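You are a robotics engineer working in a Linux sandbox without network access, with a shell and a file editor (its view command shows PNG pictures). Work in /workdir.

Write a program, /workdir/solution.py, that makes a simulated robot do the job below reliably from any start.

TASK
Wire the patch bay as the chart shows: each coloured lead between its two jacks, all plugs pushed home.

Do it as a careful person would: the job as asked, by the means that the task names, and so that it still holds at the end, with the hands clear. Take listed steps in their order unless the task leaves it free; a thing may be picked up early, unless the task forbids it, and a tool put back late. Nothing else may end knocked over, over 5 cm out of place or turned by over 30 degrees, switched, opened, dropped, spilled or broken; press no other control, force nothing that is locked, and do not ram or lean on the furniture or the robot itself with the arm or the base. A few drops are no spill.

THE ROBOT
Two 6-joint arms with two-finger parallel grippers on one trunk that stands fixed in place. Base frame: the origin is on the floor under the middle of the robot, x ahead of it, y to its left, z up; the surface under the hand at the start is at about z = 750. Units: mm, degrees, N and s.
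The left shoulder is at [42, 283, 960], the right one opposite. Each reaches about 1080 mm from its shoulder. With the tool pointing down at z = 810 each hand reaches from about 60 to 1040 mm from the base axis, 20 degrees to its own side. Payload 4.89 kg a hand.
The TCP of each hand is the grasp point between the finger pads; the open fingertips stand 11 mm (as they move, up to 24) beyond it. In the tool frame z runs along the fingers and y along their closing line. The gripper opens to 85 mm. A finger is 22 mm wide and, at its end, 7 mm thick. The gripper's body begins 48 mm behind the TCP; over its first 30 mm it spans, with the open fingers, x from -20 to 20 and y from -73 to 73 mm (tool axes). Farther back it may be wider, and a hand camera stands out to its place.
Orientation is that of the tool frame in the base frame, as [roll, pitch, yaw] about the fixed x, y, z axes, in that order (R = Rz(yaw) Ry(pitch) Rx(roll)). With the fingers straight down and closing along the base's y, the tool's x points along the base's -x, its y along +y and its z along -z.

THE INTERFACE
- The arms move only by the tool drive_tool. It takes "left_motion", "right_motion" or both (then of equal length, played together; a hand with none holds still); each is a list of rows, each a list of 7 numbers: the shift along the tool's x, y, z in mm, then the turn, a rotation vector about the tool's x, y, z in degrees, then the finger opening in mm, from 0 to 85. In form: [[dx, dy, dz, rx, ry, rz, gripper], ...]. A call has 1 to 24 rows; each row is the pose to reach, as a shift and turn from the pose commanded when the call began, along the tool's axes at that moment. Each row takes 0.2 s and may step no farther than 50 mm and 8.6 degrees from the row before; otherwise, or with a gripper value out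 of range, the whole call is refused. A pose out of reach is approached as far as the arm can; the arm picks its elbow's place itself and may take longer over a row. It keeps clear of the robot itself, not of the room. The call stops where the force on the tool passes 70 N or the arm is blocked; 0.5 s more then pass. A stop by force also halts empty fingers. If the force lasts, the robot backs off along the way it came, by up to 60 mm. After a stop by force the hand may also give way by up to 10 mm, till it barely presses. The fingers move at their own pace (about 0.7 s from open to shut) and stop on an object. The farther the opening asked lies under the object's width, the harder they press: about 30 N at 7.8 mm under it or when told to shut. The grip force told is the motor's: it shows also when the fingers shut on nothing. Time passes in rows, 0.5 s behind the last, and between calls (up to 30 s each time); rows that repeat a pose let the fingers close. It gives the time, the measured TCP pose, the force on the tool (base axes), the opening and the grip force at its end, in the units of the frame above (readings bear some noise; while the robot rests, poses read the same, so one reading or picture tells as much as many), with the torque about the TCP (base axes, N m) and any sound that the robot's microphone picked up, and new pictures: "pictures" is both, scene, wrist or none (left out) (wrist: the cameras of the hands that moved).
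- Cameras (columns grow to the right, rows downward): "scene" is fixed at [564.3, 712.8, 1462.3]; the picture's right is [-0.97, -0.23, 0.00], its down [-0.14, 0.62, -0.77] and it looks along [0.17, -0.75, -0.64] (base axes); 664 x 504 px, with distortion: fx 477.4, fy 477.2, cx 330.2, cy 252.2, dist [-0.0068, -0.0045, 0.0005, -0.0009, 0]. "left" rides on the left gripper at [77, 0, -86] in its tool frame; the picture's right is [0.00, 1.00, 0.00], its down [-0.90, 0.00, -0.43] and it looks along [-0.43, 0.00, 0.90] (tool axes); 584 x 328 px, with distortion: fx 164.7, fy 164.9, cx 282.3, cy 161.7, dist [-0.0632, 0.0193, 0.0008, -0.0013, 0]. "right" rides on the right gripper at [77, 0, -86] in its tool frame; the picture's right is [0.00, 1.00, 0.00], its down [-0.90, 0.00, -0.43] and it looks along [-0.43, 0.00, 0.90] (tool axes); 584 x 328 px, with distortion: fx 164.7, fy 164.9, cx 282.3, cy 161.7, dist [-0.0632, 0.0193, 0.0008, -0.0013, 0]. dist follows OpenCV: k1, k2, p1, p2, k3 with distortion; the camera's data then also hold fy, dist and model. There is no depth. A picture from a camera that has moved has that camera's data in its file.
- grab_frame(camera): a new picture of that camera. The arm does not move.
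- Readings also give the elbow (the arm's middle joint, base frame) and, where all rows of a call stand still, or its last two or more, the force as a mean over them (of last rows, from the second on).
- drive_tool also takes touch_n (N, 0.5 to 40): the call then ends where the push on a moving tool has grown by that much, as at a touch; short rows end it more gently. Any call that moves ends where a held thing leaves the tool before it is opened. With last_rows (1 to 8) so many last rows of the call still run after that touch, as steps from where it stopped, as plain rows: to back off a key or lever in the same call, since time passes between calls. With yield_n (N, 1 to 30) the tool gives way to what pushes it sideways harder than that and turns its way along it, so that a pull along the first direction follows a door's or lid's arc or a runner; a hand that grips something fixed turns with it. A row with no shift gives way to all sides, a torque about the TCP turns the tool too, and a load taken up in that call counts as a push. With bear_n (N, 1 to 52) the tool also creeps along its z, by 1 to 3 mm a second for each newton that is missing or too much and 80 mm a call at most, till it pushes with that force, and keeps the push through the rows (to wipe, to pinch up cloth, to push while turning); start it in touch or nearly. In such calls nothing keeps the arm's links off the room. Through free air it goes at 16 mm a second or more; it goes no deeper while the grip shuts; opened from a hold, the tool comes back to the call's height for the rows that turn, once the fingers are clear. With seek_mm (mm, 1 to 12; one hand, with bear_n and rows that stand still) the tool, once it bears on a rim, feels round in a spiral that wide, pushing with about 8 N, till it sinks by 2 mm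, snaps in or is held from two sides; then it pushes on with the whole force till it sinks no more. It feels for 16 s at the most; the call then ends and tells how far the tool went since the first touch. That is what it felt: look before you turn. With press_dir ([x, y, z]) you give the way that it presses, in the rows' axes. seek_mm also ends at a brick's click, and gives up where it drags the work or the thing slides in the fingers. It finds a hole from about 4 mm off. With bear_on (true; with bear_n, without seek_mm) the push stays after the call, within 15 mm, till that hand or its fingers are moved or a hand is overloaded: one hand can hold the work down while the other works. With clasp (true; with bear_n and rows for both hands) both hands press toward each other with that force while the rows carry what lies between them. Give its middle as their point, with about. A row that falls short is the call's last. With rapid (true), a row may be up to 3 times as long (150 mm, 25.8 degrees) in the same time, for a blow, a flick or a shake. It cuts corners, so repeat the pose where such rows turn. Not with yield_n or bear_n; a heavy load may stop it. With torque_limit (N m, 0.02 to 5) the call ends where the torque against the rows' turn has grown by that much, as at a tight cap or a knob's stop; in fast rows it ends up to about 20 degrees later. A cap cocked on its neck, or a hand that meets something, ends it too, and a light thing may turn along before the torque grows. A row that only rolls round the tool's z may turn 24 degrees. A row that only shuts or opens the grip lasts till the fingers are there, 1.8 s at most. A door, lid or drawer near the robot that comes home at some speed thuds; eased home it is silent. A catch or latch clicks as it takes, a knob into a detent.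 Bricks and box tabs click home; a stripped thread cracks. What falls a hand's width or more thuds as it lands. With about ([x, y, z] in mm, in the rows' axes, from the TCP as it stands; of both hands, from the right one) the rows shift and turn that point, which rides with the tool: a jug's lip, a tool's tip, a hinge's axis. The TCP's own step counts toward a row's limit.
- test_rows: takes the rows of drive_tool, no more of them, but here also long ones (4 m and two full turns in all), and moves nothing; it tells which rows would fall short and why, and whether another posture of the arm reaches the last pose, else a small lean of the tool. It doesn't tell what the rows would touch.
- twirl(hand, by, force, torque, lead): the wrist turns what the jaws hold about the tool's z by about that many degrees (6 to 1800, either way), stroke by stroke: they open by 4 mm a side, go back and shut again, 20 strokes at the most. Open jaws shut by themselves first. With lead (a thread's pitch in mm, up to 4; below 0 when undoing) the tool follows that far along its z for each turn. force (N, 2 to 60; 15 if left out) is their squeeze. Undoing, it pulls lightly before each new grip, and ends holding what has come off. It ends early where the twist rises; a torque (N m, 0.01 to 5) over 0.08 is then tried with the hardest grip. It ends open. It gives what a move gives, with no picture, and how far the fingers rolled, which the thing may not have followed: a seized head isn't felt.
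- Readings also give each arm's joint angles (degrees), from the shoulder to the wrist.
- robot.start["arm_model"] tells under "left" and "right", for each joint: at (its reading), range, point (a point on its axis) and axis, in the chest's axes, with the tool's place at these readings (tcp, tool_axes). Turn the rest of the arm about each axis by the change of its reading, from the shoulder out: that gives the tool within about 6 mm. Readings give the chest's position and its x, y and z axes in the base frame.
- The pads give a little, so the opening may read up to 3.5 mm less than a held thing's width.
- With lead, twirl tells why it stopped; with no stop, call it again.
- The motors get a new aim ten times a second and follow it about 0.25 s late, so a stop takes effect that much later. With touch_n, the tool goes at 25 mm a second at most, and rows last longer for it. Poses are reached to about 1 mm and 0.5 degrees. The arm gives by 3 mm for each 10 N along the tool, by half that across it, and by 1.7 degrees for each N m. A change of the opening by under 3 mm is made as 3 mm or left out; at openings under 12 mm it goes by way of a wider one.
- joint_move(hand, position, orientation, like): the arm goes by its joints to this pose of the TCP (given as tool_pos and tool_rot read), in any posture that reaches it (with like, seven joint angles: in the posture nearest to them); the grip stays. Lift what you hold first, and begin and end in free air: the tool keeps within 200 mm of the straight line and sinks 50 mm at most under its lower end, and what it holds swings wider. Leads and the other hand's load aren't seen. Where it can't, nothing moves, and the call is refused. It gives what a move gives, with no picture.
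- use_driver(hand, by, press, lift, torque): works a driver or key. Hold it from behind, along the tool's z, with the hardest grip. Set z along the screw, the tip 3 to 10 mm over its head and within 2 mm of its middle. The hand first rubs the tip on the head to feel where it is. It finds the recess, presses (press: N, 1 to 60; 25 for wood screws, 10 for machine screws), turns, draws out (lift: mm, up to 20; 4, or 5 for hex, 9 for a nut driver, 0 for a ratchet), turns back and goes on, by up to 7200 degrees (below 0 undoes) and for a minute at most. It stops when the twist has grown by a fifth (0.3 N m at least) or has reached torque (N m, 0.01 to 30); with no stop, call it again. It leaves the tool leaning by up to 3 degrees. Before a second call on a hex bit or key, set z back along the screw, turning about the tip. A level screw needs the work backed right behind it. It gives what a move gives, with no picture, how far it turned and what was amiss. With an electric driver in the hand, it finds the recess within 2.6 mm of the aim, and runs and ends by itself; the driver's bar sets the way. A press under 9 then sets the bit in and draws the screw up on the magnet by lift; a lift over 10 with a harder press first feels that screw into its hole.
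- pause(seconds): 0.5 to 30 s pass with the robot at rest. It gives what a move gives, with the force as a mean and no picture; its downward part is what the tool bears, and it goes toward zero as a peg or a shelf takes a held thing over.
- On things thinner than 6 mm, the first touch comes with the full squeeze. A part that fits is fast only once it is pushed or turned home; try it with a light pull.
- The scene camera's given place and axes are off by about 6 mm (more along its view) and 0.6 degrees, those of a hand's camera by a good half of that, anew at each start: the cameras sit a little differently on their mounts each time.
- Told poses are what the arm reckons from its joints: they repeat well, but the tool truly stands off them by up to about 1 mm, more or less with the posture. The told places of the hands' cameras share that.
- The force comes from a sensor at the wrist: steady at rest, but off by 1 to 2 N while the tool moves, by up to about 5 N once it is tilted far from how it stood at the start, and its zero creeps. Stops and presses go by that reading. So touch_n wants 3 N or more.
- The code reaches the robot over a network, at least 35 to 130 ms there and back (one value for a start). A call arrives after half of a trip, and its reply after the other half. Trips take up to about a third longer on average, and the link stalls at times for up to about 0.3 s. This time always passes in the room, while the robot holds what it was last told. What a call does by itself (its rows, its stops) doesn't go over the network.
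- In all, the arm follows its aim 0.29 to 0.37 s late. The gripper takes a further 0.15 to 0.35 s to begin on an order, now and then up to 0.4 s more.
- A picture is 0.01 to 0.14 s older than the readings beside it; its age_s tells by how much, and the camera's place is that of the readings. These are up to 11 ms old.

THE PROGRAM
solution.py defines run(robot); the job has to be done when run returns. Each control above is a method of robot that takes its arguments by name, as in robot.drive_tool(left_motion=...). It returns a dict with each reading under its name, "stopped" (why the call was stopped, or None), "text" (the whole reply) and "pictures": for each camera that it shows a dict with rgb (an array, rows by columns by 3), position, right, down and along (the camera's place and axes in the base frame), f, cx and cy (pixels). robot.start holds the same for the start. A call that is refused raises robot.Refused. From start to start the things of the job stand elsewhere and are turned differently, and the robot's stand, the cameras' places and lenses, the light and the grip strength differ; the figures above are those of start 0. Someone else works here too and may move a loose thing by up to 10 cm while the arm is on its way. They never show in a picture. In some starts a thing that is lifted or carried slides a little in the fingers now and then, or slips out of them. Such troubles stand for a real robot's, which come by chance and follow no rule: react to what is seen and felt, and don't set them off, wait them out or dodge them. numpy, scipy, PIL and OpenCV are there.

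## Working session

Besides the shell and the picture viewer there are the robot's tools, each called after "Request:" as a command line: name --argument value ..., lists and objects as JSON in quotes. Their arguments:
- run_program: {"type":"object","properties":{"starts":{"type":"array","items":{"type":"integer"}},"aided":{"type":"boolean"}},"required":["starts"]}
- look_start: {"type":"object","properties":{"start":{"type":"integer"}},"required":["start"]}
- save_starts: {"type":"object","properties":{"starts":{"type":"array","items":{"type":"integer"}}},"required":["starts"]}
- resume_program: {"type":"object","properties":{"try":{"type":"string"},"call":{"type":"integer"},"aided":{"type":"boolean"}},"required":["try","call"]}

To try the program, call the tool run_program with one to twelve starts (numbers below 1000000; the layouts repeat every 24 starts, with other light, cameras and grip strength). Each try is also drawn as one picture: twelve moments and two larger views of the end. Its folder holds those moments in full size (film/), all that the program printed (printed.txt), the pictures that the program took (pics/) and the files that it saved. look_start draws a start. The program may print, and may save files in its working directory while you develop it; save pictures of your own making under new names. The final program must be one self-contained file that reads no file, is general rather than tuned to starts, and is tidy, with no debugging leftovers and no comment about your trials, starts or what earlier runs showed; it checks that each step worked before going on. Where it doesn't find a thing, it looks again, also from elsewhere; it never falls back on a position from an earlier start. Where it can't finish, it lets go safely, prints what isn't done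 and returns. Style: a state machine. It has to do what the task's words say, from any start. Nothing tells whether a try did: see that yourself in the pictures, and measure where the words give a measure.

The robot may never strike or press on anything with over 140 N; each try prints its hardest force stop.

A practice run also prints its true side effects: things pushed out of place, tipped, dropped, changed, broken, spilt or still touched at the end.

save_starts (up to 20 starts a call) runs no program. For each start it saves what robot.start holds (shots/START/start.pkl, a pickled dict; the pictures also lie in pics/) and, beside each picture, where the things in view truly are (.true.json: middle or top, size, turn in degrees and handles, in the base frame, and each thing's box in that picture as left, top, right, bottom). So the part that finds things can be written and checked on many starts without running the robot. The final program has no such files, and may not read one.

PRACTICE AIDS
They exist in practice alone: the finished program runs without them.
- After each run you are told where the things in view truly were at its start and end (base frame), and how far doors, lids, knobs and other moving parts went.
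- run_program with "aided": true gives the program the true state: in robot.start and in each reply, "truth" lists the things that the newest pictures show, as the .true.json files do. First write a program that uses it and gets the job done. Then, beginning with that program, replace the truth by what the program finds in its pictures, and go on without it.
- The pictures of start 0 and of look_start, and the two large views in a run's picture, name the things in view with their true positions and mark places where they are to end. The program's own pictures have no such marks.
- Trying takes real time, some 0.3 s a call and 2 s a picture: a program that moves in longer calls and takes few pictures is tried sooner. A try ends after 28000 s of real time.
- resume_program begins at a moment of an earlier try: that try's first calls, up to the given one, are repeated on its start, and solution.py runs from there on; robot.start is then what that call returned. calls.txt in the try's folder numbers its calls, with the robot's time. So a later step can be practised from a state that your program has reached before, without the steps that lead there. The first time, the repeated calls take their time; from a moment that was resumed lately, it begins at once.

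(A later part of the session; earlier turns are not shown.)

```bash
cd /workdir; cat parts/d_room.py parts/e_leads.py | tail -c +29501; cat parts/f_arm.py
```

```text
d, and its plugs as far as they were made out."""

    def __init__(self, cord, plugs=()):
        self.plugs = list(plugs)
        for plug in self.plugs:
            cord = cord[plug.distance(cord[:, :3]) > BARREL_R + 4]
        self.cord = cord
        self.beads = np.concatenate([cord] + [plug.beads() for plug in self.plugs])
        self.middle = self.beads[:, :3].mean(0)

    def rest(self, plug):
        """The way from one plug to the rest of the lead."""
        others = [other.centre for other in self.plugs if other is not plug]
        return (others[0] if others else self.middle) - plug.centre


# ----------------------------------------------------------------------- arms

WIDE, OPEN, NARROW, SHUT = 85.0, 28.0, 20.0, 0.0
TUG_N = 4.0


def straight(p0, R0, p1, R1, step=20.0, turn_step=6.0):
    """Poses along a straight line, without the first."""
    turn = spin_of(R0.T @ R1)
    n = int(max(1, np.ceil(np.linalg.norm(p1 - p0) / step), np.ceil(np.linalg.norm(turn) / turn_step)))
    t = np.arange(1, n + 1)[:, None] / n
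    return p0 + (p1 - p0) * t, R0 @ spin(turn * t)


class Arm:
    """One arm: its latest readings, its moves and its camera."""

    def __init__(self, robot, name):
        self.robot, self.name = robot, name
        self.kinematics = Kinematics(robot.start, name)
        self.camera = Camera(name, robot.start["pictures"][name])
        self.sounds, self.idle = [], collections.deque([np.zeros(7)], 60)
        self.read(robot.start)
        self.opening = min(WIDE, self.width)
        self.parked, self.tether = False, None
        self.stand_by()

    def read(self, reply):
        self.p = np.array(reply[self.name + "_tool_pos"], float)
        self.R = Rotation.from_euler("xyz", reply[self.name + "_tool_rot"], degrees=True).as_matrix()
        self.force = np.array(reply[self.name + "_ft_force"], float)
        self.width = float(reply[self.name + "_gripper_width"])
        self.sounds += [line for line in reply.get("text", "").splitlines() if line.startswith("heard")]
        self.q, _, joints = self.kinematics.solve(self.p, self.R)
        self.links = arm_links(self.kinematics.base, joints, self.p, self.R)
        self.reply = reply  #D

    def stand_by(self):
        """Notes the room that the arm takes up here, where it waits whenever the other one works."""
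        hand = [self.p, self.p - 80 * self.R[:, 2], self.p + self.R @ CAMERA_AT]
        self.waiting = cKDTree(np.concatenate([link_balls(self.links)[0], hand]))

    @property
    def span(self):
        """The opening of the hand's shape to reckon with."""
        return next(width for width in (14.0, NARROW, OPEN, WIDE) if width > min(self.width, WIDE) - 3.0)

    @property
    def pull(self):
        """The force on the tool, less what the sensor reads in free air at this tilt."""
        tilts, forces = np.hsplit(np.array(self.idle), [4])
        offsets = np.linalg.solve(tilts.T @ tilts + 0.1 * np.eye(4), tilts.T @ forces)
        return self.force - np.r_[self.R[:, 2] + UP, 1.0] @ offsets

    def tare(self):
        """Notes what the force sensor reads in free air."""
        note("    tare", self.name, self.pull.round(1), len(self.idle)) if np.linalg.norm(self.pull) > 1.8 else None  #D
        if np.linalg.norm(self.pull) < 1.5 * TUG_N:
            self.idle.append(np.r_[self.R[:, 2] + UP, 1.0, self.force])

    def heard(self, sound):
        return any(sound in line for line in self.sounds)

    def forget(self, sound):
        """Tells how often a sound was heard since it was last forgotten."""
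        count = sum(sound in line for line in self.sounds)
        self.sounds = [line for line in self.sounds if sound not in line]
        return count

    def drive(self, rows, **options):
        """Plays the rows; gives the reason if the arm was stopped."""
        try:
            reply = self.robot.drive_tool(**{self.name + "_motion": rows}, pictures="none", **options)
        except self.robot.Refused as refusal:
            raise Setback(f"a move was refused: {refusal}") from refusal
        self.parked = False
        before = len(self.sounds)  #D
        self.read(reply)
        if len(self.sounds) > before: note("    sound", self.sounds[before:])  #D
        return reply["stopped"]

    def row(self, shift, turn):
        """A row for a shift and a turn given in base axes."""
        return [*map(float, self.R.T @ shift), *map(float, self.R.T @ turn), float(self.opening)]

    def follow(self, places, axes, **options):
        """Goes through the poses; gives the reason if the arm was stopped."""
        poses = list(zip(places, axes))
        while poses:
            poses = list(zip(*straight(self.p, self.R, *poses[0], 45.0, 8.0))) + poses[1:]
            batch, poses = poses[:24], poses[24:]
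            stopped = self.drive([self.row(p - self.p, spin_of(R @ self.R.T)) for p, R in batch], **options)
            if stopped:
                return stopped
            if np.linalg.norm(self.p - batch[-1][0]) > 20:
                return "the arm fell short"
        return None

    def move(self, places, axes, **options):
        stopped = self.follow(places, axes, **options)
        if stopped:
            raise Setback(stopped)

    def line(self, p, R=None, step=15.0, **options):
        self.move(*straight(self.p, self.R, p, self.R if R is None else R, step), **options)

    def creep(self, places, axes, limit):
        """Goes slowly through the poses, and gives up where something resists with the given force."""
        poses = list(zip(places, axes))
        for _ in range(3):
            before = self.force
            stopped = self.follow(*zip(*poses), touch_n=limit)
            if not stopped:
                return
            note("    creep stop", stopped[:90], (self.force - before).round(1), self.p.round())  #D
            if "force" not in stopped:
                break
            nearest = np.argmin([np.linalg.norm(p - self.p) + 2 * np.linalg.norm(spin_of(R @ self.R.T)) for p, R in poses])
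            poses = poses[nearest:]
        raise Setback(stopped)

    def feel_along(self, places, axes, undo=False):
        """Goes slowly through the poses. If a cord holds the hand back, it retraces its way: till that is slack, or all of it."""
        places, axes, reached = np.r_[[self.p], places], np.r_[[self.R], axes], 0
        for _ in range(4):
            stopped = self.follow(places[reached:], axes[reached:], touch_n=TUG_N)
            if not stopped:
                return
            if "force" not in stopped:
                raise Setback(stopped)
            gaps = np.linalg.norm(places - self.p, axis=1) + 2 * np.linalg.norm(spin_of(axes @ self.R.T), axis=1)
            pull, last = self.pull, np.argmin(gaps)
            reached = max(last - 4, 0)
            self.move(places[reached:last + 1][::-1], axes[reached:last + 1][::-1])
            note("    tug", stopped[:20], pull.round(1), self.pull.round(1), self.p.round(), last)  #D
            if max(np.linalg.norm(pull - self.pull), 0.5 * np.linalg.norm(pull)) > 0.5 * TUG_N:
                break
        if undo:
            self.follow(places[reached::-1], axes[reached::-1], touch_n=TUG_N)
        self.slacken()
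        raise Snag("a cord holds the hand back")

    def slacken(self):
        """Gives way to whatever pulls at the hand."""
        for _ in range(12):
            if np.linalg.norm(self.pull) > TUG_N:
                note("    slacken", self.pull.round(1))  #D
                self.line(self.p + 5.0 * unit(self.pull))

    def settle(self, p, R):
        """Takes out what is left between the measured pose and the wanted one."""
        for _ in range(2):
            if np.linalg.norm(self.p - p) < 0.5 and np.linalg.norm(spin_of(self.R.T @ R)) < 0.5:
                return
            self.line(p, R)

    def wait(self, seconds):
        self.read(self.robot.pause(seconds=seconds))

    def grip(self, opening):
        if opening != self.opening:
            self.opening = opening
            self.drive([self.row(np.zeros(3), np.zeros(3))] * 3)
```

```bash
cd /workdir; cat parts/g_space.py
```

```text
# ------------------------------------------------------------ room to move in

BLOCKED = 1000.0


def penalty(gap, berth, limit=0.0):
    """Nothing for a gap that exceeds the limit by the berth, BLOCKED and more for one under the limit."""
    return 6.0 * ramp(gap, limit + berth, limit) ** 2 + (gap < limit) * (BLOCKED + 10.0 * (limit - gap))


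class Clutter:
    """Beads that the hand must not touch, beads of cords that give way, and zones to stay out of."""

    def __init__(self, rigid, soft, zones=None):
        self.rigid, self.soft = np.concatenate([NO_BEADS, *rigid]), np.concatenate([NO_BEADS, *soft])
        self.strict, self.zones = zones is not None, zones or []
        self.tree = cKDTree(np.concatenate([self.rigid[:, :3], self.soft[:, :3], [[0.0, 0.0, -1e4]]]))

    def plus(self, rigid=(), soft=()):
        return Clutter([self.rigid, *rigid], [self.soft, *soft])

    def distance(self, points, most):
        return np.minimum(self.tree.query(points, distance_upper_bound=most)[0], most)


@dataclasses.dataclass(frozen=True)
class Outlook:
    """Where a camera may stand, how far apart its views should be and how high in the picture the thing should show.

    The camera may be asked to keep to one side of the thing, and out of line with its twin."""
    distances: tuple
    elevations: tuple
    apart: float = 65.0
    raised: float = 18.0
    side: np.ndarray = None
    twin: np.ndarray = None


class Space:
    """Everything that the arms must keep clear of, and what it costs to come near it."""

    def __init__(self, arms, table):
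        self.arms, self.table = arms, table
        self.bay = self.chart = None
        self.lying = {}
        self.seated = {}
        self.loose = {}
        self.sags = {}
        self.chance = np.random.default_rng(0)

    def jacks_of(self, colour):
        return [jack for jack, holder in self.seated.items() if holder == colour]

    def ends(self, colour):
        """The two plugs of a lead that has one or both of them home."""
        plugs = [seated_plug(self.bay, jack) for jack in self.jacks_of(colour)]
        return plugs if len(plugs) == 2 else [plugs[0], self.loose[colour]]

    def cord(self, colour):
        return self.sags.get(colour, Sag()).beads(arch(*self.ends(colour)))

    def wired(self, wiring):
        """This space as it would be with the given leads in their jacks."""
        space = copy.copy(self)
        space.seated = self.seated | {jack: colour for colour, jacks in wiring.items() for jack in jacks}
        space.sags = self.sags | {colour: Sag() for colour, jacks in wiring.items() if len(self.jacks_of(colour)) < len(jacks)}
        space.lying = {colour: lead for colour, lead in self.lying.items() if colour not in wiring}
        return space

    def shifted(self, colour, plug):
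        """This space as it would be with a lead's loose plug elsewhere."""
        space = copy.copy(self)
        space.loose, space.sags = self.loose | {colour: plug}, self.sags | {colour: Sag()}
        return space

    def spans(self):
        """The two ends on the panel of each lead that is wired."""
        ends = ([self.bay.jack(jack) for jack in self.jacks_of(colour)] for colour in dict.fromkeys(self.seated.values()))
        return [pair for pair in ends if len(pair) == 2]

    def under_chart(self, colour):
        """Whether a lying lead's cord runs out of sight at the chart's foot."""
        lead = self.lying[colour]
        return len(lead.plugs) == 2 and 0 < len(lead.cord) < 18 and self.chart.box().distance(lead.cord[:, :3]).min() < 20.0

    def fixtures(self):
        """The bay and the chart; until they are found, a block over the middle of the table stands in for them."""
        if self.bay is None or self.chart is None:
            table = self.table
            return [table.block((table.front + 120, table.back), (table.right + 200, table.left - 200), (0.0, 280.0))]
        return [self.bay.box(), self.chart.box(12.0)]

    def clutter(self, without=None, strict=False):
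        """The leads. Strictly, a zone round each standing one is closed, since the hand could hook its cord."""
        rigid = [lead.beads for colour, lead in self.lying.items() if colour != without]
        soft, zones = [], []
        for colour in sorted(set(self.seated.values()) - {without}):
            plugs, cord = self.ends(colour), self.cord(colour)
            rigid += [own[own[:, 2] > PANEL_Z] if k < len(self.jacks_of(colour)) else own
                      for k, own in enumerate(plug.beads() for plug in plugs)]
            soft += [cord, beads(np.linspace(cord[:11:2, :3], cord[:-12:-2, :3], 5)[1:-1], 0.0)]
            feet = flat([plug.at(TIP) for plug in plugs] + list(cord[5::4, :3]))
            axes = frame(UP, feet[1] - feet[0] + 1e-3)
            low, high, doubt = (feet @ axes).min(0), (feet @ axes).max(0), 24.0 if plugs[1].score else 55.0
            zones.append(Box(axes @ (low + high) / 2 + UP * (PANEL_Z + ARCH_HEIGHT / 2), axes, (high - low) / 2 + [doubt, doubt, ARCH_HEIGHT / 2]))
        return Clutter(rigid, soft, zones if strict else None)

    def cost(self, arm, p, R, opening, clutter, berth=6.0, load=None):
        """The cost of each tool pose; `load` gives the balls that a carried lead fills at such poses."""
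        shape = np.broadcast_shapes(p.shape[:-1], R.shape[:-2])
        p, R = np.broadcast_to(p, shape + (3,)).reshape(-1, 3), np.broadcast_to(R, shape + (3, 3)).reshape(-1, 3, 3)
        _, room, joints = arm.kinematics.solve(p, R)
        cost = 2.0 * ramp(room, 15.0, 0.0) ** 2 + (room < 0) * (BLOCKED - 10.0 * room)
        boxes = self.table.surroundings()[1:] + self.fixtures() + clutter.zones
        reachable = np.flatnonzero(room >= 0)
        for k in range(0, len(reachable), 500):
            part = reachable[k:k + 500]
            cost[part] += (self._arm_cost(arm, p[part], R[part], joints[part], clutter, boxes)
                           + self._hand_cost(p[part], R[part], hand_shape(opening), clutter, boxes, berth))
            if load is not None:
                cost[part] += self._load_cost(*load(p[part], R[part]), clutter, boxes)
        return cost.reshape(shape)

    def _arm_cost(self, arm, p, R, joints, clutter, boxes):
        balls, radii = link_balls(arm_links(arm.kinematics.base, joints, p, R))
        gap = (np.min([box.distance(balls) for box in boxes] + [balls[..., 2] - TABLE_Z], axis=0) - radii).min(1)
        hand = np.stack([p - 20 * R[..., 2], p - 90 * R[..., 2], p + R @ (CAMERA_AT - [10, 0, 10])], 1)
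        own = segment_distance(hand, joints[:, None, 0], joints[:, None, 1]).min(1) - 100.0
        other = next(a for a in self.arms if a is not arm)
        apart = other.waiting.query(np.concatenate([balls[:, 5:], hand], 1), distance_upper_bound=190.0)[0].min(1) - 125.0
        leads = (clutter.distance(balls[:, -13:], 90.0) - radii[-13:]).min(1)
        return penalty(np.min([gap, own, apart], axis=0), 22.0, 6.0) + 2 * ramp(leads, 30.0, 0.0) + 10 * ramp(leads, 5.0, -20.0)

    def _hand_cost(self, p, R, shape, clutter, boxes, berth):
        corners = p[:, None] + shape.corners @ R.transpose(0, 2, 1)
        cost = penalty(corners[..., 2].min(1) - TABLE_Z, max(berth - 6.0, 0.01))
        middle = p - 55 * R[..., 2]
        gap = np.full(len(p), FAR)
        for box in boxes:
            near = box.distance(middle) < 135 + berth
            gap[near] = np.minimum(gap[near], box.distance(corners[near]).min(1, initial=FAR))

        def gaps(things):
            inside = np.all((things[:, :3] > middle.min(0) - 170) & (things[:, :3] < middle.max(0) + 170), axis=1)
            local = (things[inside, :3] - p[:, None]).astype(np.float32) @ R.astype(np.float32)
            return shape.distance(local) - things[inside, 3], things[inside, 3], local

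        rims = beads(np.concatenate([box.rim(10.0) for box in self.fixtures()] + [box.rim(20.0) for box in clutter.zones]), 0.0)
        cost += penalty(np.minimum(gap, gaps(rims)[0].min(1, initial=FAR)), berth, 0.5)
        cost += penalty(gaps(clutter.rigid)[0].min(1, initial=FAR), 2.0 + berth, -1.0)
        soft, radii, local = gaps(clutter.soft)
        cost += 8.0 * np.sum(shape.between_fingers(local) & (radii > 0), axis=1)
        cost += 12.0 * ramp(np.where(radii > 0, soft + radii, FAR).min(1, initial=FAR), 3.0, -4.0)
        return cost + (np.maximum(berth - soft, 0.0) / (2.0 + 1.5 * radii + berth)).sum(1)

    def _load_cost(self, balls, radii, clutter, boxes):
        dragging = ramp((balls[..., 2] - radii).min(1), TABLE_Z + 10.0, TABLE_Z - 30.0) * (3.0 if clutter.strict else 0.3)
        balls = np.maximum(balls, [-np.inf, -np.inf, TABLE_Z])
        gap = (np.min([box.distance(balls) for box in boxes], axis=0) - radii).min(1)
        leads = (clutter.distance(balls, 90.0) - radii).min(1)
        return (np.minimum(penalty(gap, 25.0, -8.0), np.inf if clutter.strict else 4.0) + 2.0 * ramp(leads, 12.0, -15.0)
                + dragging + 1.5 * ramp(self.table.margin(balls).min(1), 70.0, -30.0) ** 2)

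    def viewpoint(self, arm, points, outlook, taken=()):
        """A pose from which the hand camera shows the points, unlike the views taken: (cost, place, axes)."""
        clutter = self.clutter(strict=True)
        points = points[spread_out(points, np.linalg.norm(points - points.mean(0), axis=1), np.ptp(points, axis=0).max() / 4, 12)]
        target = points.mean(0)
        around = np.array([heading(azimuth) * np.cos(np.radians(elevation)) + UP * np.sin(np.radians(elevation))
                           for azimuth in np.arange(0.0, 360.0, 20.0) for elevation in outlook.elevations])
        eyes = target + np.concatenate([around * distance for distance in outlook.distances])
        sight = unit(target - eyes)
        R = frame(sight, UP)[:, None] @ spin(UP * np.arange(0.0, 360.0, 45.0)[:, None]) @ spin([0.0, CAMERA_TILT - outlook.raised, 0.0])
        p = eyes[:, None] - R @ CAMERA_AT

        local = ((points - p[..., None, :]) @ R - CAMERA_AT) @ CAMERA_AXES
        x, y = np.abs(local[..., 0] / local[..., 2]), local[..., 1] / local[..., 2]
        framed = (x < 1.3) & (y > -0.88) & (y < np.minimum(0.8, 0.55 * np.maximum(x - 0.2, 0.0)))
        ways = unit(eyes[:, None] - points)
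        before = points[:, None] + ways[:, :, None] * np.arange(16.0, 130.0, 6.0)[:, None]
        behind = points[:, None] - ways[:, :, None] * np.arange(0.0, 240.0, 15.0)[:, None]
        hidden = 0.7 * ramp(clutter.distance(before, 20.0).min(-1), 14.0, 6.0)
        if self.bay is not None and self.chart is not None:
            on_chart = (self.chart.box(5.0).distance(behind) < 0) & (behind[..., 2] > TABLE_Z)
            hidden = np.max([hidden, on_chart.any(-1), *((box.distance(before) < 0).any(-1) for box in self.fixtures())], axis=0)
        cost = 10.0 * (1 - framed * (1 - hidden[:, None])).mean(-1) + 4.0 * np.log(np.linalg.norm(eyes - target, axis=1) / 100)[:, None]
        cost += np.abs(arm.kinematics.solve(p, R)[0] - arm.q).max(-1) / 90
        if outlook.side is not None:
            cost += 6.0 * ramp(angle_between(-flat(sight), outlook.side), 45.0, 100.0)[:, None]
        if outlook.twin is not None:
            cost += 3.0 * ramp(np.linalg.norm(np.cross(sight, outlook.twin - target), axis=1), 36.0, 18.0)[:, None]
        for view in taken:
            place, axes = view.pose()
            apart = angle_between(sight, target - place)
            cost += 7.0 * ramp(np.minimum(apart, 180 - apart), outlook.apart, 5.0)[:, None] ** 2
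            cost += ramp(angle_between(R[..., 1], axes[:, 0]), 90.0, 0.0)
        cost += self.cost(arm, p, R, OPEN, clutter, 18.0)
        best = np.unravel_index(np.argmin(cost), cost.shape)
        return cost[best], p[best], R[best]

    def rest_pose(self, arm):
        """Drawn back with the fingers down, as far from the middle of the table as the room allows."""
        middle = self.table.point(self.table.front + 200, (self.table.left + self.table.right) / 2)
        ahead = heading(bearing(middle - arm.kinematics.base) + np.arange(-75.0, 76.0, 5.0))
        p = flat(arm.kinematics.base) + 400 * ahead + UP * 1130.0
        R = frame(-UP, -ahead)
        cost = self.cost(arm, p, R, WIDE, self.clutter(strict=True), 30.0) - np.linalg.norm(p - middle, axis=1) / 100
        cost += 5.0 * ramp(np.abs(bearing(ahead)), 35.0, 55.0)
        return p[np.argmin(cost)], R[np.argmin(cost)]

    def mark(self, view, looker=None):
        """Notes which pixels of a view show an arm, the chart or the bay."""
        directions = sphere(30)
        for arm in self.arms:
            if arm is not looker:
                for a, b, radius, _ in arm.links + [(arm.p, arm.p - 150 * arm.R[:, 2], 45.0, 0)]:
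                    body = np.linspace(a, b, 5)[:, None] + radius * directions
                    view.clear *= 1 - view.cover(body.reshape(-1, 3))
        if self.chart is not None:
            view.on_chart = view.cover(self.chart.box(4.0).rim(10.0))
        if self.bay is not None:
            top = self.bay.box().rim(10.0)
            view.on_bay = view.cover(np.concatenate([top, top - UP * BAY_HEIGHT]), 1)
        return view


class Route:
    """A way through free air. Only its first and last stretch, straight out and in, may pass close to standing leads.

    If there is no such way, a daring one is taken, whose first and last stretch may lead anywhere.
    A hand with a load never rolls, since that would wind the lead round the fingers."""
    STEP, TURN_STEP, STEP_COST, STOP_COST, ENTANGLING = 18.0, 6.0, 0.06, 0.4, 28.0

    def __init__(self, space, arm, p, R, load):
        self.space, self.arm, self.load, self.kinematics = space, arm, load, arm.kinematics
        self.lenient, self.strict = space.clutter(), space.clutter(strict=True)
        self.nodes, self.exits, self.priced = [arm.q, self.kinematics.solve(p, R)[0]], set(), {}
        self.path, self.daring = [0, 1], False
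        if self.leg(0, 1).max() > 0.3:
            self.add_exits()
            self.path = self.explore((1.0, 1.6, 2.2, 1.3))
        if not self.path:
            self.daring = True
            self.path = self.explore((0.5, 1.0, 1.6))
        if not self.path:
            raise Setback("no free way was found")
        note("    route", "DARING" * self.daring, arm.name, self.path, [(self.leg(i, j).sum().round(1), self.leg(i, j).max().round(1)) for i, j in itertools.pairwise(self.path)])  #D

    def price(self, places, axes, clutter):
        return self.space.cost(self.arm, places, axes, self.arm.span, clutter, 16.0, self.load)

    def posed(self, q, i, j, share):
        """The poses at these joint readings; with a load, tilted so far from the tilt at one node to that at another."""
        places, axes = self.kinematics.pose(q)
        if self.load:
            first, last = self.kinematics.pose(np.array([self.nodes[i], self.nodes[j]]))[1][:, 2]
            axes = swing(turned(axes, first + (last - first) * share), UP) @ axes
        return places, axes

    def sweep(self, i, j, step, turn_step):
        a, b, share = self.nodes[i], self.nodes[j], np.linspace(0, 1, 61)
        places, axes = self.posed(np.linspace(a, b, 61), i, j, share[:, None])
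        turns = np.degrees(np.linalg.norm(np.diff(axes, axis=0), axis=(1, 2)) / np.sqrt(2))
        run = np.r_[0.0, np.cumsum(np.maximum(np.linalg.norm(np.diff(places, axis=0), axis=1) / step, turns / turn_step))]
        share = np.interp(np.linspace(0, run[-1], int(run[-1]) + 2)[1:], run, share)[:, None]
        return self.posed(a + (b - a) * share, i, j, share)

    def leg(self, i, j):
        """The costs along a leg. An arm that stands too close to something may draw back from it."""
        places, axes = self.sweep(i, j, self.STEP, self.TURN_STEP)
        cost = self.price(places, axes, self.lenient if (i, j) in self.exits else self.strict)
        if i == 0 and (i, j) in self.exits:
            excused = self.price(self.arm.p, self.arm.R, self.lenient)
            cost = np.where((cost >= BLOCKED) & (cost < excused + 15.0) & (np.arange(len(cost)) < 5), cost % BLOCKED / 20 + 6.0, cost)
        jumps = np.abs(np.diff(np.r_[[self.nodes[i]], self.kinematics.solve(places, axes)[0]], axis=0)).max(1)
        return cost + self.STEP_COST + BLOCKED * ((jumps > 40.0) | (i > 0) & (cost > self.ENTANGLING))

    def add_free(self, places, axes, count):
        tries = self.kinematics.solve(places, axes)[0]
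        detour = sum(np.abs(tries - end).max(1) for end in self.nodes[:2])
        merit = -self.price(places, axes, self.strict) - detour / 80
        free, first = merit > -BLOCKED, len(self.nodes)
        self.nodes += list(tries[free][spread_out(places[free], merit[free], 55.0, count)])
        return range(first, len(self.nodes))

    def add_exits(self):
        for end in (0, 1):
            place, axes = self.kinematics.pose(self.nodes[end])
            ways = [-flat(axes[:, 2]), self.space.table.axes[:, 1]]
            shifted = np.array([place + UP * up + way * out for up in (0, 50, 110, 190, 260) for out in (0, 70, 150, 240)
                                for way in ways[:1 + (out > 0 and up > 0)]][1:])
            nodes = self.add_free(shifted, np.broadcast_to(axes, (len(shifted), 3, 3)), 9)
            self.exits |= {(node, 1) if end else (0, node) for node in nodes}

    def add_stopovers(self, spread):
        chance, (a, b) = self.space.chance, self.nodes[:2]
        share = np.clip(chance.uniform(-0.3, 1.3, (200, 1)), 0.0, 1.0)
        tries = a + (b - a) * share + spread * chance.uniform([-20, -45, -20, -25, -15, -30], [20, 0, 45, 25, 15, 30], (200, 6))
        self.add_free(*self.posed(tries, 0, 1, np.clip(share + chance.uniform(-0.5, 0.5, (200, 1)), 0.0, 1.0)), 14)

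    def explore(self, spreads):
        for spread in spreads:
            self.add_stopovers(spread)
            if self.daring:
                self.exits = {leg for node in range(2, len(self.nodes)) for leg in ((0, node), (node, 1), (0, 1))}
                self.priced = {leg: cost for leg, cost in self.priced.items() if cost < BLOCKED}
            path = self.search()
            if path:
                return path
        return None

    def search(self):
        """The cheapest path, if there is one. Each leg is priced only once it lies on the path that looks best."""
        places, axes = self.kinematics.pose(np.array(self.nodes))
        own = self.price(places, axes, self.strict)
        turns = np.degrees(np.linalg.norm(axes[:, None] - axes, axis=(2, 3)) / np.sqrt(2))
        steps = np.maximum(np.linalg.norm(places[:, None] - places, axis=2) / self.STEP, turns / self.TURN_STEP)
        weights = self.STOP_COST + 1.5 * self.STEP_COST * steps + 0.5 * own[:, None] + own + BLOCKED * (own[:, None] >= BLOCKED)
        fresh = sorted(self.exits)
        while True:
            self.priced.update({leg: self.STOP_COST + self.leg(*leg).sum() for leg in fresh if leg not in self.priced})
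            for leg, weight in self.priced.items():
                weights[leg] = weight
            total, before = csgraph.dijkstra(weights, indices=0, return_predecessors=True)
            if total[1] >= BLOCKED:
                return None
            path = [1]
            while path[0] != 0:
                path.insert(0, int(before[path[0]]))
            fresh = [leg for leg in itertools.pairwise(path) if leg not in self.priced]
            if not fresh:
                return path

    def poses(self, pace):
        legs = [self.sweep(i, j, 40.0 * pace, 7.4 * pace) for i, j in itertools.pairwise(self.path)]
        return map(np.concatenate, zip(*legs))
```

```bash
cd /workdir; cat parts/h_plan.py
```

```text
# --------------------------------------------------------------------- grasps

PAD_CORNER = np.array([-11.0, 0.0, 23.7])
SLANTS = {35.0: 0.0, 45.0: 1.0, 28.0: 1.0}
CARRYING_SLANTS = ((32, False), (42, False), (55, False), (70, False), (90, False), (58, True), (72, True))
LEANS = np.arange(0.0, 360.0, 15.0)
FULL_DEPTH = 12.0
BY_NECK = 28.5
SKIM = 8.0
HEADROOM = 34.0
HOVER = HANG_DROP + HEADROOM


def grasp_pose(centre, axis, inward, slant, depth):
    """The pose that pinches a rod with the tool's z at `slant` to it and a pad's corner `depth` past its axis."""
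    s = np.radians(slant)
    R = frame(axis * np.cos(s) + inward * np.sin(s), axis)
    return centre + inward * depth + axis * (11.0 - 22.0 * np.sin(s)) - R @ PAD_CORNER, R


def backed_off(p, R, share=1.0):
    """Where the hand stands before it goes in for a grasp, and after it has let go."""
    return p + share * (20.0 * UP - 45.0 * R[..., 2])


def approach_cost(space, arm, p, R, opening, clutter, berth=6.0):
    return np.max([space.cost(arm, backed_off(p, R, share), R, opening, clutter, berth) for share in (0.0, 0.3, 0.65, 1.0)], axis=0)


class Hold:
    """How a plug sits in the hand, which pinches it so far behind the barrel's middle."""

    def __init__(self, slant, depth, behind=0.0):
        p, R = grasp_pose(behind * UP, -UP, heading(0.0), slant, depth)
        self.centre, self.axis = -R.T @ p, -R.T @ UP

    @property
    def tip(self):
        return self.centre + TIP * self.axis

    def plug(self, arm):
        return Plug(arm.p + arm.R @ self.centre, arm.R @ self.axis)

    def upright(self, tips, leans):
        """Poses that hold the plug upright with its tip at the given places, the hand leaning the given ways."""
        R = frame(-UP, heading(leans)) @ frame(self.axis, [1.0, 0.0, 0.0]).T
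        return tips - R @ self.tip, R


@dataclasses.dataclass
class Grasp:
    """One way to pinch a plug or, where there is no plug, a cord.

    `rest` points to the rest of the lead; `drop` tells how far the other plug hangs below this one when it is upright."""
    arm: Arm
    plug: Plug
    centre: np.ndarray
    axis: np.ndarray
    inward: np.ndarray
    rest: np.ndarray
    slant: float
    depth: float
    opening: float = OPEN
    mirrored: bool = False
    length: float = LEG + TIP + 15.0
    cost: float = 0.0
    behind: float = 0.0
    drop: float = HANG_DROP

    @property
    def lift(self):
        """The shift that takes a loose plug off the panel, or out of a jack, so that it can be turned upright."""
        way = -self.plug.axis if self.plug.axis[2] < (-0.55 if self.behind else -0.8) else UP
        return way * max(PANEL_Z + SKIM + TIP + self.behind - self.centre[2], 4.0) / way[2]

    @property
    def side(self):
        """Where the rest of the lead lies, in degrees round the pinched part from the side that the hand is on."""
        return np.degrees(np.arctan2(self.rest @ np.cross(self.axis, self.inward), -self.rest @ self.inward))

    def pose(self, centre=None, axis=None):
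        """The hand's pose; with a centre and an axis given, for the same grasp on a part that lies there."""
        where = (self.centre, self.axis, self.inward) if centre is None else (centre, axis, -UP)
        p, R = grasp_pose(*where, self.slant, self.depth)
        return p, R * [-1.0, -1.0, 1.0] if self.mirrored else R

    def onto(self, plug):
        """The same grasp on the plug as it was seen anew."""
        axis = plug.axis * np.sign(self.axis @ self.plug.axis)
        depth = min(self.depth, plug.centre[2] - TABLE_Z - 1.0) if self.inward[2] < -0.9 else self.depth
        return dataclasses.replace(self, plug=plug, centre=plug.at(-self.behind), axis=axis, inward=frame(axis, self.inward)[:, 0], depth=depth)

    def load(self, p, R):
        """Balls that cover the lead when it hangs from the hand at these poses."""
        place, axes = self.pose()
        held = p + R @ axes.T @ (self.centre - place)
        if self.plug is None:
            return held[:, None] - UP * np.linspace(40.0, self.length - 20.0, 6)[:, None], np.full(6, 30.0)
        axis, aside = R @ axes.T @ self.plug.axis, R @ axes.T @ frame(self.axis, self.rest)[:, 0]
        way = unit(0.45 * aside - axis)
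        loose, bend = held + 95.0 * flat(way) + UP * (160.0 * way[:, 2:] - 144.0 - self.drop), held - 80.0 * axis
        balls = [held + 36.0 * axis, bend, (bend + loose) / 2 + 30.0 * UP, loose + 50.0 * UP, loose + 10.0 * UP, loose - 28.0 * UP]
        return np.stack(balls, 1), np.array([8.0, 12.0, 20.0, 20.0, 20.0, 20.0])

    def laying(self, bends, ways, steps):
        """Poses that lay the hanging lead out with its bend at the given places and its tips pointing the given ways.

        The tips touch first, then the hand sinks away from them and keeps the cord drawn."""
        left, side = np.cross(UP, ways), np.copysign(1.0, self.side)
        if self.plug is None:
            centres, axes, run, rise, power = bends, -side * left, 1.3 * self.length, 0.92 * self.length, 1.2
        else:
            sense = np.sign(self.axis @ self.plug.axis)
            centres, axes = bends + LEG * ways - sense * side * LEG_GAP / 2 * left, sense * ways
            run, rise, power = 185.0, 248.0, 2.6
        p, R = self.pose(flat(centres) + UP * (TABLE_Z + self.depth + 2.5), axes)
        share = np.linspace(1.0, 0.0, steps)[:, None]
        places = p[..., None, :] + ways[..., None, :] * run * share ** power + UP * rise * share
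        return places, np.repeat(R[..., None, :, :], steps, axis=-3)


def feasible(space, grasps, clutter):
    """Those of one arm's grasps that can be reached, with their costs; the fingers open less where room is short."""
    p, R = map(np.array, zip(*(grasp.pose() for grasp in grasps)))
    wide, narrow = (approach_cost(space, grasps[0].arm, p, R, opening, clutter) for opening in (OPEN, NARROW))
    return [dataclasses.replace(grasp, opening=OPEN if a <= b else NARROW, cost=grasp.cost + min(a, b))
            for grasp, a, b in zip(grasps, wide, narrow + 2.0) if min(a, b) < BLOCKED]


def beside(own, centre, axis, ahead, behind):
    """A lead's beads without those that belong between the fingers."""
    return own[segment_distance(own[:, :3], centre + ahead * axis, centre - behind * axis) > 9.0]


def wiring_grasps(space, arm, plug, rest, clutter, behind=0.0):
    """Grasps from which the plug can be stood upright on the bay."""
    down = frame(plug.axis, [1e-3, 0.0, -1.0])[:, 0]
    ways = [(down, 6.0, 0.5)] + [(spin(plug.axis * roll) @ down, FULL_DEPTH, 0.0) for roll in LEANS]
    return feasible(space, [Grasp(arm, plug, plug.at(-behind), plug.axis, inward, rest, slant, depth, cost=extra + SLANTS[slant], behind=behind)
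                            for slant in SLANTS for inward, depth, extra in ways], clutter)


def cord_holds(lead):
    """Places where a lying cord runs clearly: (point, direction, way to the rest, distance from the bend, curvature)."""
    cord = lead.cord[lead.cord[:, 3] < 4.5, :3]
    if len(cord) == 0:
        return
    stout = np.average(lead.beads[:, :3], axis=0, weights=np.maximum(lead.beads[:, 3] - CORD_R, 0.01) ** 3)
    out = np.linalg.norm(cord - stout, axis=1)
    bend = cord[out > out.max() - 4.0].mean(0)
    for k, point in enumerate(cord):
        near, off = flat(cord[np.linalg.norm(cord - point, axis=1) < 17.0] - point), np.linalg.norm(point - bend)
        _, spread, axes = np.linalg.svd(near - near.mean(0))
        if (off < 30.0 or k % 2) and len(near) > 2 and spread[1] < 0.4 * spread[0] and np.linalg.norm(near.mean(0)) < 6.0:
            yield point, axes[0], cord.mean(0) - point, 1.15 * off, spread[1] / spread[0]


def carrying_grasps(space, arm, lead, others):
    """Grasps by which a lead on the table can be laid somewhere else."""
    rods = [Grasp(arm, plug, plug.centre, plug.axis, -UP, lead.rest(plug), 0.0, 9.0) for plug in lead.plugs]
    rods += [Grasp(arm, None, point, axis, -UP, rest, 0.0, 13.0, length=Grasp.length + off, cost=3.5 + off / 20 + 6.0 * curvature)
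             for point, axis, rest, off, curvature in cord_holds(lead)]
    found = []
    for rod in rods:
        depth = min(rod.centre[2] - TABLE_Z - 1.0, rod.depth)
        cost = rod.cost + (0.0 if rod.plug else 1.5 * ramp(depth, 6.0, 2.0))
        grasps = [dataclasses.replace(rod, axis=sign * rod.axis, inward=frame(rod.axis, -UP)[:, 0], slant=slant, depth=depth,
                                      mirrored=mirrored, cost=cost + abs(slant - 65.0) / 40)
                  for sign in (1, -1) for slant, mirrored in CARRYING_SLANTS]
        own = beside(lead.beads, rod.centre, rod.axis, *((TIP, 60.0) if rod.plug else (28.0, 28.0)))
        stiff = (own[:, 3] > 3.0) | (rod.plug is not None)
        found += feasible(space, grasps, others.plus([own[stiff]], [own[~stiff]]))
    return sorted(found, key=lambda grasp: grasp.cost)


# ------------------------------------------------------- plans at the patch bay

def seating_cost(space, arm, hold, goal, clutter, heights):
    """For each lean, the cost of bringing the plug down till its tip is at the goal, and letting go."""
    p, R = hold.upright(goal, LEANS)
    coming = [space.cost(arm, p + UP * height, R, 14.0, clutter) for height in heights]
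    return approach_cost(space, arm, p, R, NARROW, clutter) + 0.5 * np.max(coming, axis=0)


class Transfer:
    """The cheapest ways to skim a lead's second plug to a goal, round the leads that already stand."""

    def __init__(self, space, arm, hold, anchor, goal, clutter):
        self.space, self.arm, self.hold, bay = space, arm, hold, space.bay
        cells = bay.jack(anchor) + np.array([bay.axes @ [PITCH / 2 * i, ROW_GAP / 4 * j, 0.0]
                                             for i in range(-15, 16) for j in range(-9, 10)])
        reach = max(115.0, np.linalg.norm(flat(goal - bay.jack(anchor))) + 25.0)
        self.cells = cells = cells[np.linalg.norm(cells - bay.jack(anchor), axis=1) < reach]
        first = seated_plug(bay, anchor)
        self.clutter = clutter = clutter.plus([first.beads()[:6]], [beads(first.at(-np.arange(35.0, 100.0, 10.0)), 4.0)])
        crowded = ramp(clutter.distance(cells[:, None] + UP * np.arange(0.0, 40.0, 12.0)[:, None], 20.0).min(1), 13.0, 7.0)
        last = self.cell(goal)
        final = seating_cost(space, arm, hold, goal, clutter, [SHAFT]) + 20.0 * crowded[last]
        self.to_go = np.full((len(cells), len(LEANS)), np.inf)
        if final.min() >= BLOCKED:
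            return
        toward = angle_between(heading(LEANS), (bay.jack(anchor) - cells)[:, None] + 1e-6 * UP)
        cost = space.cost(arm, *hold.upright(cells[:, None] + UP * SKIM, LEANS), 14.0, clutter) + 5.0 * ramp(toward, 90.0, 20.0)
        cost += (25.0 * ramp(np.linalg.norm(cells - bay.jack(anchor), axis=1), 32.0, 16.0) + 10.0 * crowded)[:, None]
        index = np.arange(cost.size).reshape(cost.shape)
        a, b = np.array(sorted(cKDTree(cells).query_pairs(27.0))).T
        for one, other in space.spans():
            cost += 8.0 * ramp(segment_distance(cells, one, other), 24.0, 10.0)[:, None]
            across = (cells - one) @ np.cross(UP, other - one)
            under = (across[a] * across[b] <= 0) & (segment_distance((cells[a] + cells[b]) / 2, one, other) < 14.0)
            a, b = a[~under], b[~under]
        steps = np.linalg.norm(cells[a] - cells[b], axis=1)[:, None] / 20.0 * np.ones(len(LEANS))
        starts = np.r_[index[a].ravel(), index.ravel()]
        ends = np.r_[index[b].ravel(), np.roll(index, 1, axis=1).ravel()]
        weights = np.r_[steps.ravel(), np.full(cost.size, 0.8)] * (0.2 + 0.15 * (cost.ravel()[starts] + cost.ravel()[ends]))
        free = np.maximum(cost.ravel()[starts], cost.ravel()[ends]) < BLOCKED
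        landing = final < BLOCKED
        graph = sparse.coo_matrix((np.r_[weights[free], 0.01 + (final + 0.5 * cost[last])[landing]],
                                   (np.r_[starts[free], index[last, landing]], np.r_[ends[free], [cost.size] * landing.sum()])),
                                  shape=(cost.size + 1,) * 2)
        to_go, self.onward = csgraph.dijkstra(graph.tocsr(), False, cost.size, return_predecessors=True)
        self.to_go = to_go[:-1].reshape(cost.shape) + 0.5 * cost

    def cell(self, points):
        return np.argmin(np.linalg.norm(flat(self.cells - points[..., None, :]), axis=-1), axis=-1)

    def entries(self, grasp):
        """The cells and leans near a grasp, with what it costs to go on from each."""
        gaps = np.linalg.norm(flat(self.cells - grasp.centre - grasp.lift), axis=1)
        turns = np.abs(wrap(LEANS - lean_of(grasp.pose()[1], grasp.plug.axis)))
        cells, leans = np.nonzero((gaps < gaps.min() + 20.0)[:, None] & (turns < 38.0))
        return cells, leans, self.to_go[cells, leans] + gaps[cells] / 60.0 + turns[leans] / 60.0

    def best(self, grasp):
        """The cheapest way from a grasp, on which the plug is first turned upright: (cost, tip's places, leans)."""
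        (p, R), (cells, leans, cost) = grasp.pose(), self.entries(grasp)
        for k, pose in enumerate(zip(*self.hold.upright(self.cells[cells] + UP * SKIM, LEANS[leans]))):
            if cost[k] < BLOCKED:
                cost[k] += 0.2 * self.space.cost(self.arm, *straight(p + grasp.lift, R, *pose, 9.0, 5.0), 14.0, self.clutter).clip(max=25.0).sum()
        best = np.argmin(cost)
        return (cost[best], *self.path(cells[best], leans[best])) if cost[best] < BLOCKED else (BLOCKED, None, None)

    def path(self, cell, lean):
        states = [cell * len(LEANS) + lean]
        while self.onward[states[-1]] != self.to_go.size:
            states.append(self.onward[states[-1]])
        cells, leans = np.divmod(states, len(LEANS))
        return self.cells[cells] + UP * SKIM, LEANS[leans]


def lean_of(R, axis):
    """The way the hand leans once the plug it holds has been turned upright."""
    return bearing(swing(axis, -UP) @ -R[:, 2])


def plan_second(space, colour, goal, holds=(0.0,)):
    """The best way to take a lead's loose plug, by one of the holds, and skim it to a goal: (cost, grasp, tip's places, leans)."""
    (first, plug), anchor, others = space.ends(colour), space.jacks_of(colour)[0], space.clutter(colour)
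    transfers = functools.cache(lambda arm, slant, behind: Transfer(space, arm, Hold(slant, FULL_DEPTH, behind), anchor, goal, others))
    grasps, best = [], (BLOCKED, None, None, None)
    for arm, behind in itertools.product(space.arms, holds):
        clutter = others.plus([first.beads()[:6]], [beside(space.cord(colour), plug.centre, plug.axis, TIP, 50.0 + behind)])
        grasps += wiring_grasps(space, arm, plug, first.centre - plug.centre, clutter, behind)
    taking = [grasp.cost + 2.0 * grasp.arm.parked + grasp.behind / 7 for grasp in grasps]
    bounds = [cost + transfers(grasp.arm, grasp.slant, grasp.behind).entries(grasp)[2].min() for cost, grasp in zip(taking, grasps)]
    for k in np.argsort(bounds)[:16]:
        if bounds[k] < best[0]:
            grasp = grasps[k]
            cost, *path = transfers(grasp.arm, grasp.slant, grasp.behind).best(grasp)
            best = min(best, (cost + taking[k], grasp, *path), key=lambda plan: plan[0])
    return best


def wiring_cost(space, colour, jack):
    """What it costs to bring a lead's loose plug home; more if it is in the way of another lead or of the back row."""
    anchor, plug = space.ends(colour)
    ahead = (plug.at(np.array([-BARREL_HALF, TIP])) - anchor.centre) @ space.bay.axes[:, 1]
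    in_the_way = not stands(plug, space.bay) and ahead.max() > -20.0 or space.clutter(colour).distance(plug.beads()[:, :3], 20.0).min() < 9.0
    return plan_second(space, colour, space.bay.bottom(jack))[0] + 25.0 * in_the_way


class Options:
    """What it costs to seat a lead's first plug, by arm, slant, the hand's lean and where the second plug comes to stand.

    The hand leans to the front right, over the empty part of the bay, and the second plug stands to the front left."""
    LANDING = -120.0

    def __init__(self, space, colour, jack, tried):
        bay, clutter = space.bay, space.clutter(colour)
        again = sum(1.5 * ramp(np.abs(wrap(LEANS - lean)), 15.0, 0.0) for lean in tried)
        self.seating = {(arm, slant): again + seating_cost(space, arm, Hold(slant, 6.0), bay.bottom(jack), clutter, [SHAFT, 75.0, SHAFT + HOVER])
                        for arm in space.arms for slant in SLANTS}
        spots = bay.jack(jack) + HANG_GAP * heading(LEANS)
        column = spots[:, None] + UP * np.arange(20.0, 150.0, 15.0)[:, None]
        crowded = 10.0 * ramp(clutter.distance(column, 40.0).min(1), 28.0, 8.0)
        off_panel = 12.0 * ramp(bay.box().distance(spots - UP * BAY_HEIGHT / 2), -22.0, 0.0)
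        astray = wrap(LEANS - bay.yaw - self.LANDING)
        self.landing = crowded + off_panel + (astray / 15.0) ** 2 + 5.0 * ramp(astray, -8.0, -28.0)

    def best(self, arm, slant, side, drop=62.0):
        """(cost, lean) with the second plug hanging `side` degrees round from the way the hand leans and `drop` below the first.

        The higher that plug hangs, the more it swings to the left as it is set down."""
        leans, swerve = np.arange(0.0, 360.0, 5.0), np.clip(drop - 71.0, -22.0, 6.0)
        costs = (np.interp(leans, LEANS, self.seating[arm, slant], period=360.0)
                 + np.interp(leans + side + swerve, LEANS, self.landing, period=360.0))
        return costs.min(), leans[np.argmin(costs)]

    def least(self):
        return min(self.best(arm, slant, -90.0)[0] + SLANTS[slant] for arm, slant in self.seating)


# ------------------------------------------------------------ laying a lead down

def laid_out(bends, ways):
    """Points along leads at rest, with their bends at the given places and their tips pointing the given ways."""
    along = np.r_[0.0, np.repeat(np.linspace(20.0, LEG + TIP, 8), 2)][:, None]
    across = np.r_[0.0, np.tile([-LEG_GAP / 2, LEG_GAP / 2], 8)][:, None]
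    return bends[..., None, :] + along * ways[..., None, :] + across * np.cross(UP, ways)[..., None, :]


class Places:
    """Where a lead can be laid in the clear, the best place first; with options, so that it is easy to wire from there."""

    def __init__(self, space, colour, options=None):
        self.space, self.clutter, table = space, space.clutter(colour), space.table
        spots = np.array([table.point(depth, side, BARREL_R) for depth in np.arange(table.front + 45, table.front + 480, 25.0)
                          for side in np.arange(table.right + 150, table.left - 60, 40.0)])
        middles, ways = np.repeat(spots, len(LEANS), axis=0), np.tile(heading(LEANS), (len(spots), 1))
        bends = middles - ways * (LEG + TIP) / 2
        points = laid_out(bends, ways)
        gap = np.min([box.distance(points) for box in space.fixtures()] + [table.margin(points) - 20.0], axis=(0, 2))
        gap[gap > 14.0] = np.minimum(gap[gap > 14.0], self.clutter.distance(points[gap > 14.0], 90.0).min(1) - 15.0)
        bends, ways, middles, cost = (values[gap > 14.0] for values in (bends, ways, middles, penalty(gap, 40.0, 14.0)))
        if options is None:
            along, across, _ = ((middles - space.bay.centre) @ space.bay.axes).T
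            cost += 6.0 * ramp(np.abs(along), 330.0, 230.0) * (across < 0)
        else:
            cost += self._wiring_cost(options, bends, ways)
        order = np.argsort(cost)[:400]
        self.bends, self.ways, self.costs = bends[order], ways[order], cost[order]

    def _wiring_cost(self, options, bends, ways):
        centres = bends + LEG * ways + LEG_GAP / 2 * np.cross(UP, ways) + 10.0 * UP
        cost = np.full(len(bends), BLOCKED)
        for arm in self.space.arms:
            wiring = options.best(arm, 35.0, -90.0)[0]
            open_to = np.flatnonzero(cost > wiring)
            poses = {skew: grasp_pose(centres[open_to], ways[open_to] @ spin(UP * skew), -UP, 35.0, 6.0) for skew in (-20.0, 0.0, 20.0)}
            taking = [np.minimum(self.space.cost(arm, *pose, OPEN, self.clutter, 12.0), 12.0 if skew else BLOCKED) for skew, pose in poses.items()]
            cost[open_to] = np.minimum(cost[open_to], wiring + np.mean(taking, axis=0))
        return cost

    def choose(self, grasp):
        """The best place for a lead that is held so: (cost, bend, way of its tips)."""
        if len(self.costs) == 0:
            return np.inf, None, None
        places, axes = grasp.laying(self.bends, self.ways, 4)
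        laying = self.space.cost(grasp.arm, places, axes, OPEN, self.clutter).max(1)
        arriving = self.space.cost(grasp.arm, places[:, 0], axes[:, 0], OPEN, self.space.clutter(strict=True), 16.0)
        turning = np.abs(grasp.arm.kinematics.solve(places[:, 0], axes[:, 0])[0] - grasp.arm.kinematics.solve(*grasp.pose())[0]).max(1)
        costs = self.costs + np.maximum(laying, arriving) + turning / 150 + np.linalg.norm(self.bends - grasp.centre, axis=1) / 400
        best = np.argmin(costs)
        return costs[best], self.bends[best], self.ways[best]


def plan_move(space, colour, options=None):
    """The best way to lay a lead somewhere else: (cost, grasp, bend, way of its tips)."""
    places, best = Places(space, colour, options), (np.inf, None, None, None)
    for arm in space.arms:
        for grasp in carrying_grasps(space, arm, space.lying[colour], places.clutter)[:14]:
            if grasp.cost + places.costs.min(initial=np.inf) >= best[0]:
                break
            cost, bend, way = places.choose(grasp)
            if grasp.cost + cost < best[0]:
                best = (grasp.cost + cost, grasp, bend, way)
    return best
```

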